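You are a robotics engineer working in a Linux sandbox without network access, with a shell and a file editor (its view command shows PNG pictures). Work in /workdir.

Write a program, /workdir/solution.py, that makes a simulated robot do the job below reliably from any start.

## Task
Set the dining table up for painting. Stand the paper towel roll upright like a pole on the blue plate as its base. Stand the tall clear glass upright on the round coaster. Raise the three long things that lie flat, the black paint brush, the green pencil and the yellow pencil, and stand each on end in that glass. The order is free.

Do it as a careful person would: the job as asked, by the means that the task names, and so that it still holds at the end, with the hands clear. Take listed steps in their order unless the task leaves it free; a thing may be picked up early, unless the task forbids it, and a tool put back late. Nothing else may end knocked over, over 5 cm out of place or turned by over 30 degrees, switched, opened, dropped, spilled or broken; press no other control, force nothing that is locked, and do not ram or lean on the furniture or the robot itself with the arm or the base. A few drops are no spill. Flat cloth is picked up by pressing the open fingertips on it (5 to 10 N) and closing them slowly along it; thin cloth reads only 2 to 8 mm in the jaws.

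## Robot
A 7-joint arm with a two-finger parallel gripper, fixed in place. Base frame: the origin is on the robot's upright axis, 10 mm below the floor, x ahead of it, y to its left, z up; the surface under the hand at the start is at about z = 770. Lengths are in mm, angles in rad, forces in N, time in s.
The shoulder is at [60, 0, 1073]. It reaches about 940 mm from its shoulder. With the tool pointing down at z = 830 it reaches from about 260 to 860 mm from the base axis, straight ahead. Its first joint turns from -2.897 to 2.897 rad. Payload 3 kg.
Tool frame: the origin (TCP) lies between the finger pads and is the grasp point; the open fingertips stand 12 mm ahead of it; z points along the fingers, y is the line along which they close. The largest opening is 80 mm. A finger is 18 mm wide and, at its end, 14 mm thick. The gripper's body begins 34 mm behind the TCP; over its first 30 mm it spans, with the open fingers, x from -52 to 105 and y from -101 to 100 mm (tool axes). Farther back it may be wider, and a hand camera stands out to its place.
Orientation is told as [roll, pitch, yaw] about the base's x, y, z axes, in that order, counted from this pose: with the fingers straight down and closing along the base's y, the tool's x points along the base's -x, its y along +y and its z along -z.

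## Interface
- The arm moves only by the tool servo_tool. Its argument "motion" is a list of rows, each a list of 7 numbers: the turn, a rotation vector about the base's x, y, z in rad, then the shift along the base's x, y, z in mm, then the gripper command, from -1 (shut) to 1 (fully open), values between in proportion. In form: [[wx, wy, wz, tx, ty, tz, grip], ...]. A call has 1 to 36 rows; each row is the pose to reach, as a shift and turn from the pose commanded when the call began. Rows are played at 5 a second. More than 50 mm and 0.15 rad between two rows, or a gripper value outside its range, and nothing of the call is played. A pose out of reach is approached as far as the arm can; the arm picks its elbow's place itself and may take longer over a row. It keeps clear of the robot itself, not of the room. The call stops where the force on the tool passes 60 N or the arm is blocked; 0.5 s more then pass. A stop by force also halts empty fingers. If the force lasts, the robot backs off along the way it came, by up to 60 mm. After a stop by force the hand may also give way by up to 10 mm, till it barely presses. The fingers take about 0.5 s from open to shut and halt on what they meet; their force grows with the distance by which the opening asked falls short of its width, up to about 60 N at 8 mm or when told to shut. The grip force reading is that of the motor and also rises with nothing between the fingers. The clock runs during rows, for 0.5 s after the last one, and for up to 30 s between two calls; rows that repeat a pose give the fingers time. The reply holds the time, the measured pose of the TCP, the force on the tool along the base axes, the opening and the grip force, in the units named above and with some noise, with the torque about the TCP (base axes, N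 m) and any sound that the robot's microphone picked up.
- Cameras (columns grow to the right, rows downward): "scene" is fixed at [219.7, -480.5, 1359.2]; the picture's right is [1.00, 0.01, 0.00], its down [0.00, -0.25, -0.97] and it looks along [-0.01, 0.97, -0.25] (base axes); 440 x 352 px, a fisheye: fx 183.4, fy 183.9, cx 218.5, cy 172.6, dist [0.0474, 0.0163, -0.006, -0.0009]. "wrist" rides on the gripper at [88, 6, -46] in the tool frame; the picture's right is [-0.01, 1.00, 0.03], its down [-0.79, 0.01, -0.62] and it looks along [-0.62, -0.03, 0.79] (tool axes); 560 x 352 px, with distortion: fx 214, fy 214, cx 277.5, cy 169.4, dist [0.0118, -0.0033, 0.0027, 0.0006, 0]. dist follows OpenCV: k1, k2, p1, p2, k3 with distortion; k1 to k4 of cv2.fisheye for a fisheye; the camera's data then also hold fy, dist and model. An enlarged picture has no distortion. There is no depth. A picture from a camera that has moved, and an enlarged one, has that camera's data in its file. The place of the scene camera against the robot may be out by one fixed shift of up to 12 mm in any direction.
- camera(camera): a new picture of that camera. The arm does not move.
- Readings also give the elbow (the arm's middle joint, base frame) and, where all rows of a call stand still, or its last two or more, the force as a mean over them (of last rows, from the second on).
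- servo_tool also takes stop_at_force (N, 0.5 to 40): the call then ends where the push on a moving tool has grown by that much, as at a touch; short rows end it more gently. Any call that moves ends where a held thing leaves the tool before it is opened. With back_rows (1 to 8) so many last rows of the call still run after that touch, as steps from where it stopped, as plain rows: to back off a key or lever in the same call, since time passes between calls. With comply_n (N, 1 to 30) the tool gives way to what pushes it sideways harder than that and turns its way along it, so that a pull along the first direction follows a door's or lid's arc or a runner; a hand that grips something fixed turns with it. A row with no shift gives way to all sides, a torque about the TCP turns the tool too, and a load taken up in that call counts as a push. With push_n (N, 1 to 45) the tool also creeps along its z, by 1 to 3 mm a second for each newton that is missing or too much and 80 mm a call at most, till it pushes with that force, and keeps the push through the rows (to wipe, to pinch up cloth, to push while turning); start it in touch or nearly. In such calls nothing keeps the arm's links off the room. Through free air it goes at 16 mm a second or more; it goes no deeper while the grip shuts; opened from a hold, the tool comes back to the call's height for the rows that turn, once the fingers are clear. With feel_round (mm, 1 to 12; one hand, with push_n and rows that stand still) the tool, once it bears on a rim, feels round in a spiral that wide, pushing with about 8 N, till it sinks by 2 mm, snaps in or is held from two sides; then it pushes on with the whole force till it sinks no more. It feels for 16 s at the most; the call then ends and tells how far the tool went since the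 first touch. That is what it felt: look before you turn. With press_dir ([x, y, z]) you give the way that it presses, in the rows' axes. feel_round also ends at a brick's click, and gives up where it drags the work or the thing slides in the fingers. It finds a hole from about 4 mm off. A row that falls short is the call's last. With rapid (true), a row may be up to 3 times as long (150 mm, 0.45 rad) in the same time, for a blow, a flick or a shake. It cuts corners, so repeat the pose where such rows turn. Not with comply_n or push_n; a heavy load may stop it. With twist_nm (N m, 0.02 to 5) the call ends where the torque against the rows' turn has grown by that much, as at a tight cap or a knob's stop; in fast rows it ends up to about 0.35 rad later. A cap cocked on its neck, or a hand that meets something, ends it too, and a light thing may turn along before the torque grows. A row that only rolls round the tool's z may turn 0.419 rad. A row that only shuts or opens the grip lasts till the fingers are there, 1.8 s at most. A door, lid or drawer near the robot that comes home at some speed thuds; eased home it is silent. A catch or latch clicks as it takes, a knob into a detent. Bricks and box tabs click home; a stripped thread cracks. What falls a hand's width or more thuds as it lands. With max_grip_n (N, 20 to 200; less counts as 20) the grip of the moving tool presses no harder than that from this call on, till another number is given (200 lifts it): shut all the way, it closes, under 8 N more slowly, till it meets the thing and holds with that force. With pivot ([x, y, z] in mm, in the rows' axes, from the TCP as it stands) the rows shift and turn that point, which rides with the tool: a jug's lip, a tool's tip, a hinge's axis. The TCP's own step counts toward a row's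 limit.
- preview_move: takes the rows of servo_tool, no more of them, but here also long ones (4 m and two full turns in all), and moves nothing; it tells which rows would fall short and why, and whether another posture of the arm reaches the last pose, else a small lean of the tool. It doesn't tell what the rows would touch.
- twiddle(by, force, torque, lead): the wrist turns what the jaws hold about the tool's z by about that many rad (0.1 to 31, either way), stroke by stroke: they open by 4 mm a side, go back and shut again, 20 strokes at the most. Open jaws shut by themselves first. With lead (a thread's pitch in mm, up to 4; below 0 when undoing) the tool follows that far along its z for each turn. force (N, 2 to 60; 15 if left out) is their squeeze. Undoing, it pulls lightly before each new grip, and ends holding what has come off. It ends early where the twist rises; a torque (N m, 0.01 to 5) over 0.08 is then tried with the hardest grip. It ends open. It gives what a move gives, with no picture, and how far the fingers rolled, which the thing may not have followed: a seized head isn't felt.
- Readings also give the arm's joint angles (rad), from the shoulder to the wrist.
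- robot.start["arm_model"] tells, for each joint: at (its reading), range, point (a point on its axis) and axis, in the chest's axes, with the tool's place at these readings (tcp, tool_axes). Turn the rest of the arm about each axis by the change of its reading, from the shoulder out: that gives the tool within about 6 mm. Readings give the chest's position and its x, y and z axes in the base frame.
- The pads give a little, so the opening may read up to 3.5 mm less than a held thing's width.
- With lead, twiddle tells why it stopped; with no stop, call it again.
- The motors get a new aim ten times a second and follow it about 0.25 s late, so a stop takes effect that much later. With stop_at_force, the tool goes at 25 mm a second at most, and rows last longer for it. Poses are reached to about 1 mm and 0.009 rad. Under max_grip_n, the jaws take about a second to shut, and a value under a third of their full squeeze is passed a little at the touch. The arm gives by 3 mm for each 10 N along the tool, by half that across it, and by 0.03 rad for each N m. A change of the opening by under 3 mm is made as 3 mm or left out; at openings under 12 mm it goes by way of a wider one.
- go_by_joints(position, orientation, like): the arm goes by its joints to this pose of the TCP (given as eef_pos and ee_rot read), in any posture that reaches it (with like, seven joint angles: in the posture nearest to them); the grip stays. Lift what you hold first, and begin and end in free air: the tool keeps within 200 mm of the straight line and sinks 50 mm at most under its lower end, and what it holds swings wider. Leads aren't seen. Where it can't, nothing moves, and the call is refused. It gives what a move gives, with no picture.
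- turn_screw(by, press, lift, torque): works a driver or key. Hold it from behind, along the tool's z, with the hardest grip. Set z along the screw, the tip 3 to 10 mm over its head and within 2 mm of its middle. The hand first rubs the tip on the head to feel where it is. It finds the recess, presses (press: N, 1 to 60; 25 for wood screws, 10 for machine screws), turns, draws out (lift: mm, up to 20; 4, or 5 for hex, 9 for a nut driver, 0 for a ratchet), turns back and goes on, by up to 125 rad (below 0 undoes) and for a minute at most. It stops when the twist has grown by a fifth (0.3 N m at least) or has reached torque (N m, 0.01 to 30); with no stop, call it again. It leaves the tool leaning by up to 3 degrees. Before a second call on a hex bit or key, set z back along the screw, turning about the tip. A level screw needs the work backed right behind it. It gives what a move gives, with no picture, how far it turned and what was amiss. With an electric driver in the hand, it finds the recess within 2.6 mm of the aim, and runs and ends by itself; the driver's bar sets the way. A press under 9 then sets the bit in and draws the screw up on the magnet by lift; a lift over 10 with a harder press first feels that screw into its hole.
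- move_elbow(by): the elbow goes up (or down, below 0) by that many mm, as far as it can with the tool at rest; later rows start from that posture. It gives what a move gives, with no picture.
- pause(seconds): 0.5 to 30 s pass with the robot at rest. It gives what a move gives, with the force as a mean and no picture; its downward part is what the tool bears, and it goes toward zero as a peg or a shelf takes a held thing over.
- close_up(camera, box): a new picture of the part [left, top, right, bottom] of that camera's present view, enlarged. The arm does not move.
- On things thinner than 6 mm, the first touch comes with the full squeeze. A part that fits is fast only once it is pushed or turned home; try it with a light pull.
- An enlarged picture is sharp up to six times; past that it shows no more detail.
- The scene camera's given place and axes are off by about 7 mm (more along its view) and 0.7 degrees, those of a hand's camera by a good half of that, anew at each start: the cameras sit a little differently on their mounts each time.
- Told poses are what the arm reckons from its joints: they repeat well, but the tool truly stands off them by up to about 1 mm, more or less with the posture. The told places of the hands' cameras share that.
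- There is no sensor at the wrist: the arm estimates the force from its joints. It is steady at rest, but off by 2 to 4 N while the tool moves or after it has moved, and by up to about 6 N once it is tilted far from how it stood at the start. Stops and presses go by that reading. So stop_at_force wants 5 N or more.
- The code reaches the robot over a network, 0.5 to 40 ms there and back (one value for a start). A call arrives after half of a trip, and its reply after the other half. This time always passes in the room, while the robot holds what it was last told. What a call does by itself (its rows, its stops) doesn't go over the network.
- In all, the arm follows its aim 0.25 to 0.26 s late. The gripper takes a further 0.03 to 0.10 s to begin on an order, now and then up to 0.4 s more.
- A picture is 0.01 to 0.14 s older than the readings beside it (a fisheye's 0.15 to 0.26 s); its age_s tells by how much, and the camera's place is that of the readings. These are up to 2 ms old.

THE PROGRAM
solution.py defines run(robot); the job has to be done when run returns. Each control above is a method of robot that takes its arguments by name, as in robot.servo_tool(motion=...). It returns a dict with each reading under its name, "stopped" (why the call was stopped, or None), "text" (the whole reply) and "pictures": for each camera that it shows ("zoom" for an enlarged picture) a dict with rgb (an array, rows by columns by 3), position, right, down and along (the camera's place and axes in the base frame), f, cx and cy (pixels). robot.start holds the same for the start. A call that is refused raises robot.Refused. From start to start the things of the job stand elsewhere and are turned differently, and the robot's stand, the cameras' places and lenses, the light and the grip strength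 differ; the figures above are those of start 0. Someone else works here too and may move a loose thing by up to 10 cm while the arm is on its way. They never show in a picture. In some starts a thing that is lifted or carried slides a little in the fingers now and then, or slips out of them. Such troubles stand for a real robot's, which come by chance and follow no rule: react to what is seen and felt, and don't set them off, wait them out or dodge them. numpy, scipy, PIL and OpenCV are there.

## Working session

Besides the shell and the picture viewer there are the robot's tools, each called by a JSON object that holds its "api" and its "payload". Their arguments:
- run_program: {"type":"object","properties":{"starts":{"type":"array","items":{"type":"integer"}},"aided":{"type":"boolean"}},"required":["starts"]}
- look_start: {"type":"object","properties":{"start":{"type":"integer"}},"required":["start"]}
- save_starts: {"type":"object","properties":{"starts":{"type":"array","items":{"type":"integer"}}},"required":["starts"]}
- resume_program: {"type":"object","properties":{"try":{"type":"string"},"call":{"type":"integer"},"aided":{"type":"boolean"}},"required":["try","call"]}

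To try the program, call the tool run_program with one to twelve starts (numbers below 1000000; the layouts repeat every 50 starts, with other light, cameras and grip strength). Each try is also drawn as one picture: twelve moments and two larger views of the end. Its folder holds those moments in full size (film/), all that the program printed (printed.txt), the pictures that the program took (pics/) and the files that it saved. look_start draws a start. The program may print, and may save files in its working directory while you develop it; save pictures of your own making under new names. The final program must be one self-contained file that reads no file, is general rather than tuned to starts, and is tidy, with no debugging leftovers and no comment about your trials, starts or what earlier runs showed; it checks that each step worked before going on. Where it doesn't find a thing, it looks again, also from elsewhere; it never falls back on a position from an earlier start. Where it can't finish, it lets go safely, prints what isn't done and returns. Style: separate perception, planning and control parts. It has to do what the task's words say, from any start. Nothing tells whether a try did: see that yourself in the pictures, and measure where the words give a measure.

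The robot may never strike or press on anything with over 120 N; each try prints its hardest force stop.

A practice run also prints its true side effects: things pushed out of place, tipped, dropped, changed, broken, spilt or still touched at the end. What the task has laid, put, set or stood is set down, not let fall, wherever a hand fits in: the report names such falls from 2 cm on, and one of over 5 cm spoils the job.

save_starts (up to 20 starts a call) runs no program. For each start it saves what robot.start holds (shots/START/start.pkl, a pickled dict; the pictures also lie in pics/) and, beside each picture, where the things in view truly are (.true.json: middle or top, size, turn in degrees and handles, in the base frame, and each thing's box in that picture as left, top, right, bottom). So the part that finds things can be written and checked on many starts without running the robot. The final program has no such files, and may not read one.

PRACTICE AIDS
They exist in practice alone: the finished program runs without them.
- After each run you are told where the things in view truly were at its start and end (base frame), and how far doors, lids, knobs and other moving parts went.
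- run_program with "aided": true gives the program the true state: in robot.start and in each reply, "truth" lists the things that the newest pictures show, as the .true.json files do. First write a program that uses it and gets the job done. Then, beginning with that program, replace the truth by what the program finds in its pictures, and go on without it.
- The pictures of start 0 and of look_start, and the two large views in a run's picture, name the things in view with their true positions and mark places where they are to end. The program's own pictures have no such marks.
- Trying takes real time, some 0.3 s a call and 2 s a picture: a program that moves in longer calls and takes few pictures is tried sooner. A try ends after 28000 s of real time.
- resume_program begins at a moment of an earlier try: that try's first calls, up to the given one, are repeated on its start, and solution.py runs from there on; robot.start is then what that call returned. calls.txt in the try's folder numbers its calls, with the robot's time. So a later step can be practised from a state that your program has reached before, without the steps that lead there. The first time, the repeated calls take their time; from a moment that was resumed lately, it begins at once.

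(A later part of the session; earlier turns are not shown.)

```bash
cd /workdir && cat src/1_head.py src/2_perception.py | head -c 29000
```

```text
"""Set the dining table up for painting.

The towel roll goes onto the plate, the glass onto the coaster, and the two pencils and the
brush are stood in the glass.  Lengths are in mm, angles in rad, forces in N.

Parts: the things and geometry, perception, planning, control, the job.
"""
import copy
import heapq
import itertools
from dataclasses import dataclass, field, replace
from typing import NamedTuple

import cv2
import numpy as np
from scipy import ndimage, optimize
from scipy.spatial.transform import Rotation

# ======================================================================================
# The things and geometry
# ======================================================================================

ROLL, PLATE, GLASS, COASTER = "towel roll", "plate", "glass", "coaster"
BRUSH, GREEN, YELLOW = "brush", "green pencil", "yellow pencil"
PENCILS = (GREEN, YELLOW)
STICKS = (GREEN, YELLOW, BRUSH)
BASE_OF = {ROLL: PLATE, GLASS: COASTER}

RADIUS = {ROLL: 80.0, PLATE: 100.0, GLASS: 35.0, COASTER: 48.0}
HEIGHT = {ROLL: 279.0, PLATE: 21.0, GLASS: 140.0, COASTER: 7.0,
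          BRUSH: 17.0, GREEN: 7.6, YELLOW: 7.6}
LENGTH = {BRUSH: 220.0, GREEN: 172.0, YELLOW: 172.0}
SEAT = {PLATE: 14.0, COASTER: 7.0}      # height at which a base carries its load
CENTRED = {ROLL: 20.0, GLASS: 12.0}     # how far each may stand off the middle of its base
CORE_RADIUS = 19.5                      # of the hole in the roll's card tube
RING = {GLASS: 34.5, COASTER: 37.1}     # radius of the dark line that each of them shows
GLASS_FLOOR = 9.0                       # thickness of the glass's bottom
GLASS_FOOT = 29.0                       # and its radius
# The brush's half width along its length, from the bristles' end to the handle's end.
BRUSH_OUTLINE = np.array([[-108, 26.5], [-14, 25], [5, 19.5], [21, 13], [33, 10], [45, 11],
                          [69, 15], [85, 15.5], [101, 14], [109, 10], [114, 2]], float)
FERRULE = (-52.0, -14.0)                # where the brush's metal band begins and ends
PAINTED = 135.0                         # length of a pencil's coloured part
SPREAD = {BRUSH: 80.0, GREEN: 45.0, YELLOW: 45.0}   # how far each may lean out of the glass

UP = np.array([0.0, 0.0, 1.0])
SHOULDER = np.array([60.0, 0.0, 1073.0])
TOOL_AT_ZERO = np.diag([-1.0, 1.0, -1.0])
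ROUGH_TABLE = 770.0


def turn(vector):
    """Rotation matrix of a rotation vector."""
    return Rotation.from_rotvec(vector).as_matrix()


def turn_between(start, end):
    """Rotation vector, in base axes, that takes the axes `start` to `end`."""
    return Rotation.from_matrix(end @ np.swapaxes(start, -1, -2)).as_rotvec()


def level(heading):
    """Horizontal unit vector."""
    return np.array([np.cos(heading), np.sin(heading), 0.0])


def at_height(xy, z):
    return np.array([xy[0], xy[1], z], float)


def bearing(xy):
    """Direction in which the shoulder sees a place."""
    return float(np.arctan2(xy[1] - SHOULDER[1], xy[0] - SHOULDER[0]))


def wrapped(angle):
    return (angle + np.pi) % (2 * np.pi) - np.pi


def distance(a, b):
    """Horizontal distance."""
    return float(np.hypot(a[0] - b[0], a[1] - b[1]))


def circle(radius, count=24):
    """Points of a level circle round the origin."""
    return np.array([radius * level(a) for a in np.linspace(0, 2 * np.pi, count, endpoint=False)])


def hand_axes(heading, tilt):
    """Tool axes with the fingers down and the camera on the side of `heading`; then the
    fingers lean towards `heading` by `tilt`."""
    return turn([0, 0, heading]) @ turn([0, -tilt, 0]) @ np.diag([1.0, -1.0, -1.0])


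class Pose(NamedTuple):
    """A place and axes (the columns of R) in the base frame."""
    p: np.ndarray
    R: np.ndarray

    def shifted(self, by):
        return Pose(self.p + by, self.R)

    def raised(self, by):
        return self.shifted(by * UP)

    def carrying(self, other):
        """The pose in the base frame of `other`, which is given in this one's frame."""
        return Pose(self.to_base(other.p), self.R @ other.R)

    def to_base(self, points):
        return np.asarray(points) @ self.R.T + self.p

    def to_own(self, points):
        return (np.asarray(points) - self.p) @ self.R


def tool_pose(reading):
    R = Rotation.from_euler("xyz", reading["ee_rot"]).as_matrix() @ TOOL_AT_ZERO
    return Pose(np.array(reading["eef_pos"], float), R)


def steps_along(poses, stride, swing):
    """Poses along the straight legs from poses[0] on, at most `stride` and `swing` apart."""
    steps = []
    for a, b in zip(poses, poses[1:]):
        shift, twist = b.p - a.p, turn_between(a.R, b.R)
        count = int(np.ceil(max(np.linalg.norm(shift) / stride,
                                np.linalg.norm(twist) / swing, 1e-6)))
        steps += [Pose(a.p + shift * k / count, turn(twist * k / count) @ a.R)
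                  for k in range(1, count + 1)]
    return steps


@dataclass
class Thing:
    """Where a thing is: its middle and, for a lying one, its direction (for the brush, towards
    the handle's end)."""
    xy: np.ndarray
    heading: float = 0.0


@dataclass
class World:
    """What is known of the table and the things on it."""
    table: float
    things: dict = field(default_factory=dict)
    standing: dict = field(default_factory=dict)   # ends of the sticks, from the glass's foot
    lifted: set = field(default_factory=set)       # sticks that were taken off the table
    outline: np.ndarray = None                     # of the part of the table top that was seen
    wood: np.ndarray = None                        # the table top's colour

    def off_base(self, name):
        """How far a thing is from the middle of its base, if it has one and both are known."""
        if not {name, BASE_OF.get(name)} <= set(self.things):
            return np.inf
        return distance(self.things[name].xy, self.things[BASE_OF[name]].xy)

    def is_centred(self, name):
        return self.off_base(name) < CENTRED[name]

    def overlaps_base(self, name):
        return name in BASE_OF and self.off_base(name) < RADIUS[name] + RADIUS[BASE_OF[name]] - 8

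    def foot_of(self, name):
        seat = SEAT[BASE_OF[name]] if self.overlaps_base(name) else 0.0
        return at_height(self.things[name].xy, self.table + seat)

    def top_of(self, name):
        return self.foot_of(name) + HEIGHT[name] * UP

    def with_thing(self, name, thing):
        return replace(self, things={**self.things, name: thing})

    def with_placed(self, name):
        """This world with the roll or the glass on its base."""
        return self.with_thing(name, self.things[BASE_OF[name]])

    def with_upright(self, name):
        """This world with a stick standing in the middle of the glass."""
        ends = np.outer([GLASS_FLOOR, GLASS_FLOOR + LENGTH[name]], UP)
        return replace(self, standing={**self.standing, name: ends})

    def solid_of(self, name, spare=3.0):
        """Points round a standing thing and what stands in it."""
        foot, ring = self.foot_of(name), circle(RADIUS[name] + spare)
        inside = [circle(SPREAD[stick]) + LENGTH[stick] * UP
                  for stick in self.standing if name == GLASS]
        return foot + np.vstack([ring, ring + HEIGHT[name] * UP, *inside])

    def inside_table(self, xy):
        """How far a place lies inside the table's edge."""
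        return cv2.pointPolygonTest(self.outline, (float(xy[0]), float(xy[1])), True)

    def table_bearing(self):
        """Direction of the middle of the table's part that is in reach."""
        arc = SHOULDER + circle(600.0, 120)
        depth = np.array([self.inside_table(place) for place in arc])
        return bearing(arc[depth >= min(depth.max(), 0)].mean(0))


class Trouble(Exception):
    """A step did not go as planned."""


class NoWay(Trouble):
    """The arm can't get there without touching something."""


# ======================================================================================
# Perception
# ======================================================================================

AS_TOLD = Pose(np.zeros(3), np.eye(3))
GOOD_FIT = 0.5          # from this fit on (1 is perfect) a thing counts as found
IN_GLASS_FIT = 0.35     # the same for a stick that is seen through the glass


def camera_pose(picture):
    axes = np.column_stack([picture["right"], picture["down"], picture["along"]])
    return Pose(np.array(picture["position"], float), Rotation.from_matrix(axes).as_matrix())


def hand_solids(opening):
    """Corners of the convex parts of the hand that its camera can see, in the tool frame."""
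    finger = [[(x, y, z) for x in (-13, 13) for y, z in part]
              for part in ([(-3, 17), (18, 17), (-3, -14), (19, -14)],
                           [(0, -10), (20, -10), (10, -50), (36, -34), (36, -50)])]
    solids = [(np.array(part) + [0, opening / 2, 0]) * [1, side, 1]
              for part in finger for side in (-1, 1)]
    return solids + [np.array(list(itertools.product((-54, 34), (-104, 104), (-36, -60))))]


class Grid(NamedTuple):
    """A level raster: x runs along its rows and y down its columns."""
    corner: np.ndarray
    step: float
    size: tuple

    @classmethod
    def covering(cls, places, margin, step):
        places = np.reshape(places, (-1, 2))
        size = (np.ptp(places, axis=0) + 2 * margin) / step
        return cls(places.min(0) - margin, step, (int(size[0]) + 1, int(size[1]) + 1))

    def place(self, cells):
        return self.corner + self.step * np.asarray(cells)

    def near(self, outline, margin):
        """Which cells lie within the margin of a convex outline."""
        outside = np.ones(self.size[::-1], np.uint8)
        corners = (np.reshape(outline, (-1, 2)) - self.corner) / self.step
        cv2.fillConvexPoly(outside, np.int32(np.rint(corners)), 0)
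        return cv2.distanceTransform(outside, cv2.DIST_L2, 5) * self.step <= margin


class View:
    """A picture without distortion, in logarithmic colours, and where it was taken from."""

    def __init__(self, picture, correction=AS_TOLD):
        self.colour = np.log(np.asarray(picture["rgb"], np.float32) + 12)
        self.lens = np.array([[picture["f"], 0, picture["cx"]],
                              [0, picture.get("fy", picture["f"]), picture["cy"]], [0, 0, 1]])
        self.told = camera_pose(picture)
        self.pose = self.told.carrying(correction)
        self.clear = np.ones(self.colour.shape[:2], np.float32)

    def pixels(self, points):
        seen = self.pose.to_own(points) @ self.lens.T
        centre, depth = self.lens[:2, 2], seen[..., 2:]
        return centre + (seen[..., :2] - depth * centre) / np.maximum(depth, 2.0)

    def without(self, solids):
        """This view, leaving out what some convex solids cover."""
        view = copy.copy(self)
        view.clear = self.clear.copy()
        for solid in solids:
            ahead = solid[self.pose.to_own(solid)[:, 2] > 0]
            if len(ahead):
                cv2.fillConvexPoly(view.clear, cv2.convexHull(np.int32(self.pixels(ahead))), 0)
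        return view

    def sample(self, image, points):
        """Values of an image of this view's size at points in the room."""
        columns, rows = np.moveaxis(self.pixels(points), -1, 0)
        return ndimage.map_coordinates(image, [rows, columns], order=1)

    def sees(self, points):
        return self.sample(self.clear, points) > 0.99

    def from_above(self, image, grid, z):
        """The image laid onto a level plane, and how finely each cell is seen (0: not at all)."""
        plane = np.column_stack([[grid.step, 0, 0], [0, grid.step, 0],
                                 at_height(grid.corner, z) - self.pose.p])
        mapping = self.lens @ self.pose.R.T @ plane
        rows, columns = np.indices(self.clear.shape, np.float32)
        a, b, c = np.float32(-self.pose.R[2] @ np.linalg.inv(self.lens))
        fall = a * columns + b * rows + c
        fineness = fall * np.float32(self.lens[0, 0] / max(self.pose.p[2] - z, 1.0))
        flags = cv2.INTER_LINEAR | cv2.WARP_INVERSE_MAP
        return (cv2.warpPerspective(image, mapping, grid.size, None, flags, cv2.BORDER_REPLICATE),
                cv2.warpPerspective(self.clear * (fall > 0.25) * fineness, mapping, grid.size,
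                                    None, flags))


class Eyes:
    """Takes views with the hand's camera."""

    def __init__(self, robot):
        self.robot = robot
        self.whole = View(robot.start["pictures"]["wrist"])
        tool, camera = tool_pose(robot.start), self.whole.told
        self.mount = Pose(tool.to_own(camera.p), tool.R.T @ camera.R)
        self.correction = AS_TOLD
        self.size = np.array(self.whole.clear.shape[::-1])

    def field(self, tool):
        """The camera's field of view at a pose of the tool."""
        view = copy.copy(self.whole)
        view.pose = tool.carrying(self.mount)
        return view

    def _close_up(self, low, high):
        reply = self.robot.close_up(camera="wrist", box=[int(edge) for edge in (*low, *high)])
        return View(reply["pictures"]["zoom"], self.correction)

    def quarters(self):
        """Four enlarged views that cover the whole field."""
        corners = np.array(list(itertools.product((0.0, 0.48), repeat=2)))
        return [self._close_up(low * self.size, (low + 0.52) * self.size) for low in corners]

    def aimed_at(self, tool, points):
        """An enlarged view of the points."""
        pixels = self.field(tool).pixels(points)
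        low = np.clip(pixels.min(0), 0, self.size - 120)
        return self._close_up(low, np.clip(pixels.max(0), low + 120, self.size))


def blurred(image, sigma):
    return cv2.GaussianBlur(image, (0, 0), sigma)


def brightness(view):
    return view.colour.mean(-1)


def colours_at(views, points):
    """All colours that the views show at some points."""
    return np.vstack([np.column_stack([view.sample(view.colour[..., channel], points)
                                       for channel in range(3)])[view.sees(points)]
                      for view in views])


# ---- the table's height and the camera's true place ----------------------------------------

def grain_matches(views, table, search):
    """Spots of the wood's grain found in two views: both views' numbers and the two rays."""
    outwards = [SHOULDER + 600 * level(bearing(view.pose.p)) for view in views]
    grid, half = Grid.covering(np.array(outwards)[:, :2], 500.0, 2.0), 10
    wide = half + int(search / grid.step)
    plans = []
    for view in views:
        plan, fineness = view.from_above(brightness(view), grid, table)
        plan = np.clip(128 + 700 * (plan - blurred(plan, 4)), 0, 255).astype(np.uint8)
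        plans.append((plan, cv2.erode(np.uint8(fineness > 0.45), np.ones((2 * wide + 3,) * 2),
                                      borderValue=0)))
    matches = []
    for i, j in itertools.combinations(range(len(views)), 2):
        (first, in_first), (second, in_second) = plans[i], plans[j]
        x, y, width, height = cv2.boundingRect(in_first & in_second)
        if min(width, height) < 10 or np.linalg.norm(views[i].pose.p - views[j].pose.p) < 20:
            continue
        box = np.s_[y:y + height, x:x + width]
        spots = cv2.goodFeaturesToTrack(first[box], 40, 0.01, 16, blockSize=11,
                                        mask=in_first[box] & in_second[box])
        for u, v in [] if spots is None else np.int32(spots[:, 0]) + (x, y):
            fit = cv2.matchTemplate(second[v - wide:v + wide + 1, u - wide:u + wide + 1],
                                    first[v - half:v + half + 1, u - half:u + half + 1],
                                    cv2.TM_CCOEFF_NORMED)
            best, cell = peak(fit)
            if best > 0.7 and 0 < cell.min() and cell.max() < len(fit) - 1:
                places = grid.place([(u, v), cell + (u, v) - (wide - half)])
                matches.append(((i, j), [views[k].pose.to_own(at_height(xy, table))
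                                         for k, xy in zip((i, j), places)]))
    return matches


def peak(image):
    """The greatest value of an image and its column and row, to a fraction of a cell."""
    _, best, _, (u, v) = cv2.minMaxLoc(image)
    cell = np.array([u, v], float)
    for axis, near in enumerate((image[v, max(u - 1, 0):u + 2], image[max(v - 1, 0):v + 2, u])):
        if len(near) == 3:
            cell[axis] += (near[2] - near[0]) / max(4 * near[1] - 2 * (near[0] + near[2]), 1e-9)
    return best, cell


def calibrate(views, table, doubt):
    """Makes the views agree on the wood's grain, given the table's height to within `doubt`.
    Returns the spots of the table top on which they agree and the camera's true pose against
    the told one; or None."""
    guess = state = np.array([0, 0, 0, 0, 0, 0, table], float)
    spread = np.array([3.0, 3.0, 7.0, 0.006, 0.006, 0.006, doubt])
    for search in (40.0, 14.0, 6.0):
        matches = grain_matches(views, state[6], search)
        if len(matches) < 60:
            return None
        numbers, rays = map(np.array, zip(*matches))
        told_p = np.array([view.told.p for view in views])[numbers]
        told_R = np.array([view.told.R for view in views])[numbers]

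        def on_table(state):
            eyes = told_p + told_R @ state[:3]
            ways = np.einsum("mkij,mkj->mki", told_R, rays @ turn(state[3:6]).T)
            return (eyes + ways * (state[6] - eyes[..., 2:]) / ways[..., 2:])[..., :2]

        def misfit(state, tolerance):
            apart = np.diff(on_table(state), axis=1)
            apart /= np.sqrt(1 + (apart ** 2).sum(-1, keepdims=True) / tolerance ** 2)
            return np.append(apart * np.sqrt(100 / len(apart)), (state - guess) / spread)

        for tolerance in (search, search / 3):
            state = optimize.least_squares(misfit, state, x_scale=spread, args=(tolerance,)).x
        correction = Pose(state[:3], turn(state[3:6]))
        for view in views:
            view.pose = view.told.carrying(correction)
    places = on_table(state)
    agreed = places[np.linalg.norm(places[:, 0] - places[:, 1], axis=1) < 2.0, 0]
    agreed = agreed[(np.linalg.norm(agreed[:, None] - agreed, axis=-1) < 70).sum(1) > 3]
    if len(agreed) < 60:
        return None
    return np.insert(agreed, 2, state[6], axis=1), correction


# ---- things on the table ---------------------------------------------------------------------

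def ramp(values, low, high):
    return np.clip((values - low) / (high - low), 0, 1)


def coolness(view):
    return blurred(view.colour[..., 2] - view.colour[..., 0], 0.8)


def blueness(view):
    return ramp(coolness(view), 0.15, 0.5)


def paints_of(name):
    """Two features; only this pencil's paint stands out against wood in both."""
    mixes = {GREEN: [(-1, 1, 0), (-1, 0.4, 0)], YELLOW: [(0, 1.4, -1), (1, 0.4, -1)]}[name]
    return [lambda view, mix=mix: view.colour @ mix for mix in np.float32(mixes)]


def mosaic(views, feature, grid, z):
    """The mean of a feature over the views on a level plane, and where it is known."""
    total = weight = 0.0
    for view in views:
        plan, fineness = view.from_above(feature(view), grid, z)
        total, weight = total + plan * fineness ** 2, weight + fineness ** 2
    return total / (weight + 1e-9), np.float32(weight > 0.02)


def offsets(reach, step):
    """The cells of a square filter, as complex numbers in mm from its middle."""
    line = step * np.arange(-int(reach / step) - 1, int(reach / step) + 2)
    return line + 1j * line[:, None]


def filtered(image, kernel):
    return cv2.filter2D(np.float32(image), -1, np.float32(kernel), borderType=cv2.BORDER_CONSTANT)


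def known_mean(plan, known, kernel, least):
    """Mean of what is known under a kernel round each cell; it fades where less than the
    share `least` is known."""
    kernel = kernel / kernel.sum()
    return filtered(plan * known, kernel) / np.maximum(filtered(known, kernel), least)


def band_mean(plan, known, step, inner, outer):
    radius = np.abs(offsets(outer, step))
    band = ramp(radius, inner - step, inner) - ramp(radius, outer, outer + step)
    return known_mean(plan, known, band, 0.15)


def edge_map(plan, known, step, radius):
    """For each cell, how well a feature (0 to 1) ends at a circle round it (up to 1)."""
    inside = band_mean(2 * plan - 1, known, step, radius - 6, radius - 0.5)
    outside = band_mean(1 - 2 * plan, known, step, radius + 0.5, radius + 6)
    return np.sqrt(np.maximum(inside, 0) * np.maximum(outside, 0))


def ring_map(views, grid, z, radii):
    """For each cell, how clearly the views show a thin dark ring with one of these radii round
    it (up to 1)."""
    total = weight = 0.0
    for view in views:
        plan, fineness = view.from_above(brightness(view), grid, z)
        fineness = np.minimum(cv2.erode(fineness, np.ones((3, 3))), 1.0) ** 2
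        plan = blurred(plan, 1.0)
        bend = np.stack([cv2.Sobel(plan, -1, 2, 0) - cv2.Sobel(plan, -1, 0, 2),
                         2 * cv2.Sobel(plan, -1, 1, 1)])
        total = total + bend * (fineness / (cv2.magnitude(*bend) + 0.04))
        weight = weight + fineness
    cells, fits = offsets(max(radii) + grid.step, grid.step), []
    for radius in radii:
        ring = ramp(np.abs(np.abs(cells) - radius), grid.step, 0)
        ring = ring / ring.sum() * np.exp(2j * np.angle(cells))
        fits.append((filtered(total[0], ring.real) + filtered(total[1], ring.imag))
                    / np.hypot(filtered(weight, np.abs(ring)), 0.2))
    return np.max(fits, 0)


def round_thing_map(views, name, grid, z):
    """For each cell, how well the views show the thing's top there, at the height z."""
    if name in RING:
        doubt = np.linspace(-1.8, 1.8, 7) if name == GLASS else np.zeros(1)
        return ring_map(views, grid, z, RING[name] + doubt)
    if name == PLATE:
        return edge_map(*mosaic(views, blueness, grid, z), grid.step, RADIUS[PLATE])
    dark, known = mosaic(views, lambda view: ramp(brightness(view), 4.8, 4.3), grid, z)
    paper = band_mean(1 - dark, known, grid.step, CORE_RADIUS + 6, RADIUS[ROLL] - 8)
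    return edge_map(dark, known, grid.step, CORE_RADIUS) ** 1.4 * ramp(paper, 0.6, 0.85)


def roll_body_map(views, grid, table, area):
    """For each cell, how far all views agree on a pale column standing there."""
    plan, known = mosaic(views, coolness, grid, table)
    wood = min(np.percentile(np.append(plan[area & (known > 0)], 0.0), 40), -0.1)

    def paleness(view):
        return (ramp(coolness(view), 0.85 * wood, 0.5 * wood) * (1 - blueness(view))
                * ramp(brightness(view), 4.2, 4.6) - 0.5)

    layers = [mosaic(views, paleness, grid, table + height) for height in (5, 40, 90, 160, 250)]
    return (np.mean([band_mean(*layer, grid.step, 0.0, RADIUS[ROLL]) for layer in layers], 0) * 1.4
            - band_mean(*layers[0], grid.step, RADIUS[ROLL] + 6, RADIUS[ROLL] + 30) * 0.6)


def painted(paints, width):
    """Where all paint features stand out in stripes under `width` cells wide (0 to 1)."""
    patch = np.ones((int(width / 2) * 2 + 1,) * 2)
    stripes = [cv2.morphologyEx(paint, cv2.MORPH_TOPHAT, patch) for paint in paints]
    return ramp(np.min(stripes, 0), 0.06, 0.24)


def blackness(view):
    red = view.colour[..., 0]
    return ramp(np.float32(np.percentile(red[::4, ::4], 70)) - red, 0.3, 0.9)


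def stick_plan(views, name, grid, table):
    """Where a lying stick's colour shows (0 to 1), and where that is known."""
    z = table + 0.6 * HEIGHT[name]
    if name == BRUSH:
        return mosaic(views, blackness, grid, z)
    paints, (known, _) = zip(*(mosaic(views, paint, grid, z) for paint in paints_of(name)))
    return painted(np.where(known, paints, 9), 15 / grid.step), known


def stick_pattern(name, cells):
    """Weights of the places (along + 1j * across) at which the stick's colour should show,
    and of some parts round them in which it should not."""
    along, across = cells.real, cells.imag
    if name == BRUSH:
        ends = np.maximum(BRUSH_OUTLINE[0, 0] - along, along - BRUSH_OUTLINE[-1, 0])
        outside = np.maximum(np.abs(across) - np.interp(along, *BRUSH_OUTLINE.T), ends)
        band = (FERRULE[0] < along) & (along < FERRULE[1])
        parts = [(outside < 0) & ~band, ((outside > 0) | band) & (outside < 10)]
    else:
        half = PAINTED / 2
        boxes = [(0, 0, half, 3), (0, -7, half, 2.5), (0, 7, half, 2.5),
                 (-half - 20, 0, 20, 3), (half + 20, 0, 20, 3)]
        parts = [(np.abs(along - x) < long) & (np.abs(across - y) < wide)
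                 for x, y, long, wide in boxes]
    return np.array([part / part.sum() for part in parts])


def fit_stick(views, name, table, guess, share=0.9):
    """How well a stick fits near a guess (up to 1), and its place.  The fit fades where less
    than that share of the stick is in view."""
    grid = Grid.covering(guess.xy, LENGTH[name] / 2 + 45, 0.8)
    plan, known = stick_plan(views, name, grid, table)
    images = blurred(plan * known, 1.0), blurred(known, 1.0)
    cells = offsets(LENGTH[name] / 2 + 22, 1.3)
    pattern = stick_pattern(name, cells)
    cells, pattern = cells[pattern.any(0)], pattern[:, pattern.any(0)]

    def misfit(change):
        places = cells * np.exp(1j * (guess.heading + change[2] / 60))
        u, v = guess.xy + change[:2] - grid.corner
        where = np.array([places.imag + v, places.real + u]) / grid.step
        shown, seen = (pattern @ ndimage.map_coordinates(image, where, order=1) for image in images)
        inside, *around = shown / np.maximum(seen, [share] + [0.2] * (len(seen) - 1))
        return (np.mean(around) + max(around)) / 2 - inside

    best = optimize.minimize(misfit, np.zeros(3), method="Nelder-Mead", options={
        "initial_simplex": np.vstack([np.zeros(3), 3 * np.eye(3)]), "xatol": 0.05, "fatol": 1e-4})
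    return -best.fun, Thing(guess.xy + best.x[:2], guess.heading + best.x[2] / 60)


def whole_pencil(views, table, paint):
    """The pencil whose painted part lies as `paint`: its middle is nearer to the eraser."""
    way = level(paint.heading)
    ends = (at_height(paint.xy, table + 4)
            + np.multiply.outer(np.outer([1, -1], PAINTED / 2 + np.arange(3, 20)), way))
    cool = sum(view.sample(coolness(view), ends).mean(1) * view.sees(ends).all() for view in views)
    return Thing(paint.xy + 4.5 * np.sign(cool[0] - cool[1]) * way[:2], paint.heading)


def sides_off_wood(views, world, name, thing):
    """How many sides of a lying stick show anything but the bare table top (0 to 2)."""
    line = (at_height(thing.xy, world.table)
            + np.outer(np.arange(-70, 70, 3), level(thing.heading)))
    aside = (37.0 if name == BRUSH else 14.0) * level(thing.heading + np.pi / 2)
    sides = 0.0
    for colours in (colours_at(views, line + aside), colours_at(views, line - aside)):
        if len(colours) > 10:
            change = colours - world.wood
            tint, shade = np.linalg.norm(np.diff(change), axis=1), change.mean(1)
            sides += ramp(np.median(np.hypot(tint, 0.35 * shade)), 0.16, 0.3)
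    return sides


def search_stick(views, world, name, grid, area):
    """The best fit of a lying stick in an area, and its place.  Edges of furniture resemble
    a pencil, but have no table top on both sides."""
    def judged(fit, thing):
        doubt = 0.08 if name == BRUSH else 0.22
        return fit - doubt * sides_off_wood(views, world, name, thing), thing

    plan, known = stick_plan(views, name, grid, world.table)
    cells = offsets(LENGTH[name] / 2 + 22, grid.step)
    found = []
    for heading in np.arange(72) * np.pi / (36 if name == BRUSH else 72):
        inside, *around = stick_pattern(name, cells * np.exp(-1j * heading))
        fit, cell = peak(area * filtered(plan * known, inside - np.mean(around, 0)))
        found.append(judged(fit, Thing(grid.place(cell), heading)))
    fit, thing = fit_stick(views, name, world.table, best_of(found)[1])
    return judged(fit, thing if name == BRUSH else whole_pencil(views, world.table, thing))


def best_of(found):
    return max(found, key=lambda pair: pair[0])


def screens(world, name):
    """The solids that may hide a thing or be taken for it."""
    others = {ROLL: [], PLATE: [ROLL], GLASS: [ROLL], COASTER: [ROLL, PLATE]}
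    solids = [world.solid_of(other) for other in others.get(name, [ROLL, PLATE, GLASS])
              if other in world.things]
    if name == COASTER and GLASS in world.things:
        solids.append(np.vstack([world.top_of(GLASS) + circle(RADIUS[GLASS] + 4),
                                 world.foot_of(GLASS) + circle(GLASS_FOOT)]))
    return solids


def search(views, world, name, outline, margin):
    """How well a thing fits at its likeliest place within `margin` of an outline, and that
    place."""
    views = [view.without(screens(world, name)) for view in views]
    wide = np.ptp(np.reshape(outline, (-1, 2)), axis=0).max() + 2 * margin > 600
    step = 2.0 if name 
```

View /tmp/s.png

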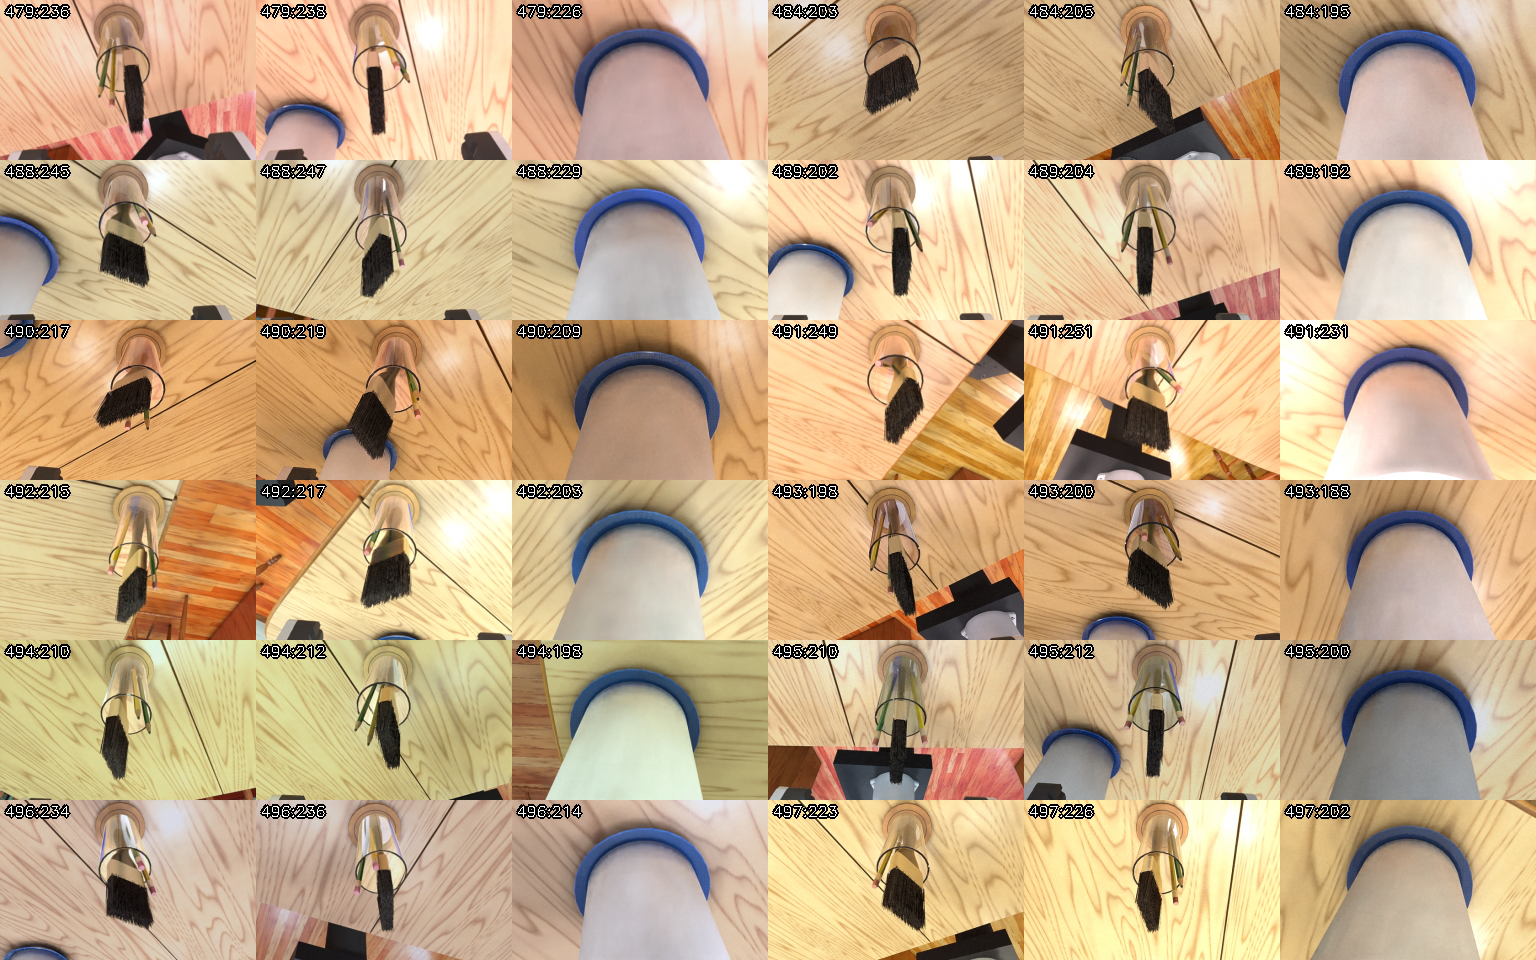

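```bash
cd /workdir && sed -n '/^def search(views/,$p' src/2_perception.py; cat src/4_control.py
```

```text
def search(views, world, name, outline, margin):
    """How well a thing fits at its likeliest place within `margin` of an outline, and that
    place."""
    views = [view.without(screens(world, name)) for view in views]
    wide = np.ptp(np.reshape(outline, (-1, 2)), axis=0).max() + 2 * margin > 600
    step = 2.0 if name in STICKS else 1.5 if wide else 1.0
    grid = Grid.covering(outline, margin + RADIUS.get(name, 110.0) + 15, step)
    area = grid.near(outline, margin)
    if name in STICKS:
        return search_stick(views, world, name, grid, area)
    if name in RING and ROLL in world.things:
        area &= ~grid.near(world.things[ROLL].xy + circle(RADIUS[ROLL])[:, :2], 25.0)
    foot = world.foot_of(name)[2] if name in world.things else world.table
    fit, cell = peak(area * round_thing_map(views, name, grid, foot + HEIGHT[name]))
    return fit, Thing(grid.place(cell))


def find_near(views, world, name, margin):
    """A thing within `margin` of where it was last known to be, or None."""
    fit, thing = search(views, world, name, world.things[name].xy, margin)
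    return thing if fit > GOOD_FIT else None


def find_on_table(views, world, name, margin=80.0):
    """A thing within `margin` of what was seen of the table, or None.  The roll's place is only
    rough."""
    if name == ROLL:
        grid = Grid.covering(world.outline, margin + 170.0, 6.0)
        places = grid.place(np.dstack(np.meshgrid(*map(range, grid.size))))
        area = (grid.near(world.outline, margin + 40.0)
                & (np.linalg.norm(places - SHOULDER[:2], axis=-1) < 1020.0))
        fit, cell = peak(area * roll_body_map(views, grid, world.table, area))
        thing = Thing(grid.place(cell))
    else:
        fit, thing = search(views, world, name, world.outline, margin)
    return thing if fit > GOOD_FIT else None


def still_there(view, world, name):
    """Whether a thing under the hand is where it was, as far as the hand lets that be seen."""
    last = world.things[name]
    if name not in STICKS:
        thing = find_near([view], world, name, 40.0)
        return thing is not None and distance(thing.xy, last.xy) < RADIUS[name] / 7
    view = view.without(screens(world, name))
    line = np.outer(np.linspace(-0.4, 0.4, 20) * LENGTH[name], level(last.heading))
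    if view.sees(world.top_of(name) + line).mean() < 0.35:
        return True
    fit, thing = fit_stick([view], name, world.table, last, 0.45)
    along, across, _ = turn([0, 0, -last.heading]) @ at_height(thing.xy - last.xy, 0)
    return (fit > 0.8 * GOOD_FIT and abs(along) < 25 and abs(across) < 9
            and abs(thing.heading - last.heading) < 0.08)


def search_in_glass(views, world, name):
    """How well a stick fits standing in the glass, and its ends from the glass's foot."""
    foot = world.foot_of(GLASS)
    lows = np.vstack([circle(0, 1), circle(8, 6), circle(15, 12), circle(22, 18)])
    rims = np.vstack([circle(0, 1), circle(10, 12), circle(20, 24), circle(29.5, 48)])
    ways = rims - lows[:, None] + (HEIGHT[GLASS] - GLASS_FLOOR) * UP
    ways /= np.linalg.norm(ways, axis=-1, keepdims=True)
    lows = np.broadcast_to(lows[:, None] + GLASS_FLOOR * UP, ways.shape).reshape(-1, 3)
    ways = ways.reshape(-1, 3)
    coloured = np.r_[20:120:8, 172:216:4] if name == BRUSH else np.r_[26:150:6]
    points = foot + lows[:, None] + coloured[:, None] * ways[:, None]
    shown = seen = 0.0
    for view in views:
        fineness = view.lens[0, 0] / view.pose.to_own(world.top_of(GLASS))[2]
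        image = (blackness(view) if name == BRUSH else
                 painted([blurred(paint(view), 0.8) for paint in paints_of(name)], 16 * fineness))
        shown = shown + view.sample(blurred(image, 1.5 * fineness) * view.clear, points).mean(1)
        seen = seen + view.sample(view.clear, points).mean(1)
    fits = shown / np.maximum(seen, 0.7 * len(views))
    best = np.argmax(fits)
    return fits[best], lows[best] + np.outer([0, LENGTH[name]], ways[best])


# ======================================================================================
# Control
# ======================================================================================

TOUCH_LEAD = 0.6        # a touch is felt this far before the fingertips' told place


def floats(values):
    return [float(value) for value in values]


class Arm:
    """Moves the hand and the fingers and keeps the last readings."""

    def __init__(self, robot, planner):
        self.robot = robot
        self.planner = planner
        self.reading = robot.start
        self.aim = self.pose            # the commanded pose, from which rows count
        self.opening = self.width       # the commanded opening
        self.load = NO_LOAD             # balls that fill out a held stick

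    @property
    def pose(self):
        return tool_pose(self.reading)

    @property
    def joints(self):
        return np.array(self.reading["joint angles"], float)

    @property
    def width(self):
        return float(self.reading["gripper_width"])

    def _play(self, poses, **options):
        """Plays one row for each pose; True if none of them was cut short."""
        grip = float(np.clip(self.opening / 40 - 1, -1, 1))
        for first in range(0, len(poses), 36):
            part = poses[first:first + 36]
            rows = [floats([*turn_between(self.aim.R, pose.R), *(pose.p - self.aim.p), grip])
                    for pose in part]
            try:
                self.reading = self.robot.servo_tool(motion=rows, **options)
            except self.robot.Refused as refusal:
                raise Trouble(f"a move was refused: {refusal}") from refusal
            if not self._arrived(part[-1]):
                return False
        return True

    def _arrived(self, goal):
        """Whether a call has ended at its goal, but for what the arm gives under load."""
        pose, load = self.pose, np.linalg.norm(self.reading["contact_force"])
        askew = np.linalg.norm(turn_between(pose.R, goal.R))
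        arrived = (not self.reading["stopped"] and askew < 0.04 + load / 200
                   and np.linalg.norm(pose.p - goal.p) < 4.0 + 0.7 * load)
        self.aim = goal if arrived else Pose(pose.p, goal.R if askew < 0.015 else pose.R)
        return arrived

    def follow(self, *poses, speed=150.0):
        """Straight legs through the poses, at `speed` mm/s; True if the last was reached."""
        return self._play(steps_along([self.aim, *poses], speed / 5, speed / 1500))

    def move(self, *poses, speed=80.0):
        """Straight legs that must not be cut short."""
        if not self.follow(*poses, speed=speed):
            raise Trouble(f"the arm was stopped: {self.reading['stopped']}")

    def feel(self, *poses, force=5.0):
        """Goes slowly through the poses, most slowly to the last; True if it met something."""
        *first, last = self.aim, *poses
        steps = steps_along(first, 5.0, 0.05) + steps_along([first[-1], last], 2.0, 0.05)
        return not self._play(steps, stop_at_force=force)

    def touch_down(self, goal, spare):
        """Goes to `goal` and up to `spare` below it till it bears on something.  Returns how
        high over `goal` it did, or None.  An early stop has to come twice to count."""
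        stopped_at = None
        for _ in range(5):
            close = goal.raised(min(15.0, self.aim.p[2] - goal.p[2]))
            if not self.feel(close, goal.raised(-spare)):
                return None
            height = self.pose.p[2] - goal.p[2]
            if height < 2.5 or (stopped_at is not None and stopped_at - height < 2.0):
                break
            stopped_at = height
            self.follow(self.aim.raised(3))
        return float(height)

    def carry(self, poses):
        """Takes a held thing slowly through the poses.  Where that meets resistance, it feels
        whether the thing has slid down and bears on something."""
        for _ in range(8):
            if self._play(steps_along([self.aim, *poses], 30.0, 0.12), stop_at_force=6.0):
                return
            here = self.aim
            self.move(here.raised(6.0))
            if self.width < 2.5 or self.feel(here.raised(-4.0)):
                break
            passed = np.argmin([distance(pose.p, here.p) for pose in poses])
            poses = poses[passed + 1:] or poses[-1:]
        raise Trouble("it slid in the fingers or met something")

    def open_to(self, opening):
        if opening != self.opening:
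            self.opening = opening
            self._play([self.aim] * 2)

    def grip(self, force):
        self.opening = 0.0
        self._play([self.aim] * 3, max_grip_n=force)

    def holds_something(self):
        """Whether the shut fingers, once they have come to rest, stand apart."""
        self.reading = self.robot.pause(seconds=1.0)
        return self.opening == 0.0 and self.width > 2.5

    def travel(self, world, moves):
        """Goes through free air to the beginning of the first move to which there is a way,
        and returns that move."""
        balls = np.vstack([hand_balls(self.width), self.load])
        for move in moves[:6]:
            way = self.planner.way(self.joints, move.joints, Obstacles(world), balls)
            if way:
                if not all(map(self._swing_to, way)):
                    raise Trouble(f"the arm was stopped: {self.reading['stopped']}")
                return move
        raise NoWay("the arm has no free way")

    def _swing_to(self, joints):
        """One move in joint space; True if it arrived."""
        kin = self.planner.kin
        goal = kin.pose(joints)
        angles = Rotation.from_matrix(goal.R @ TOOL_AT_ZERO).as_euler("xyz")
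        try:
            self.reading = self.robot.go_by_joints(
                position=floats(goal.p), orientation=floats(angles), like=floats(joints))
        except self.robot.Refused:
            return self.follow(*map(kin.pose, np.linspace(self.joints, joints, 12)[1:]))
        return self._arrived(goal)
```

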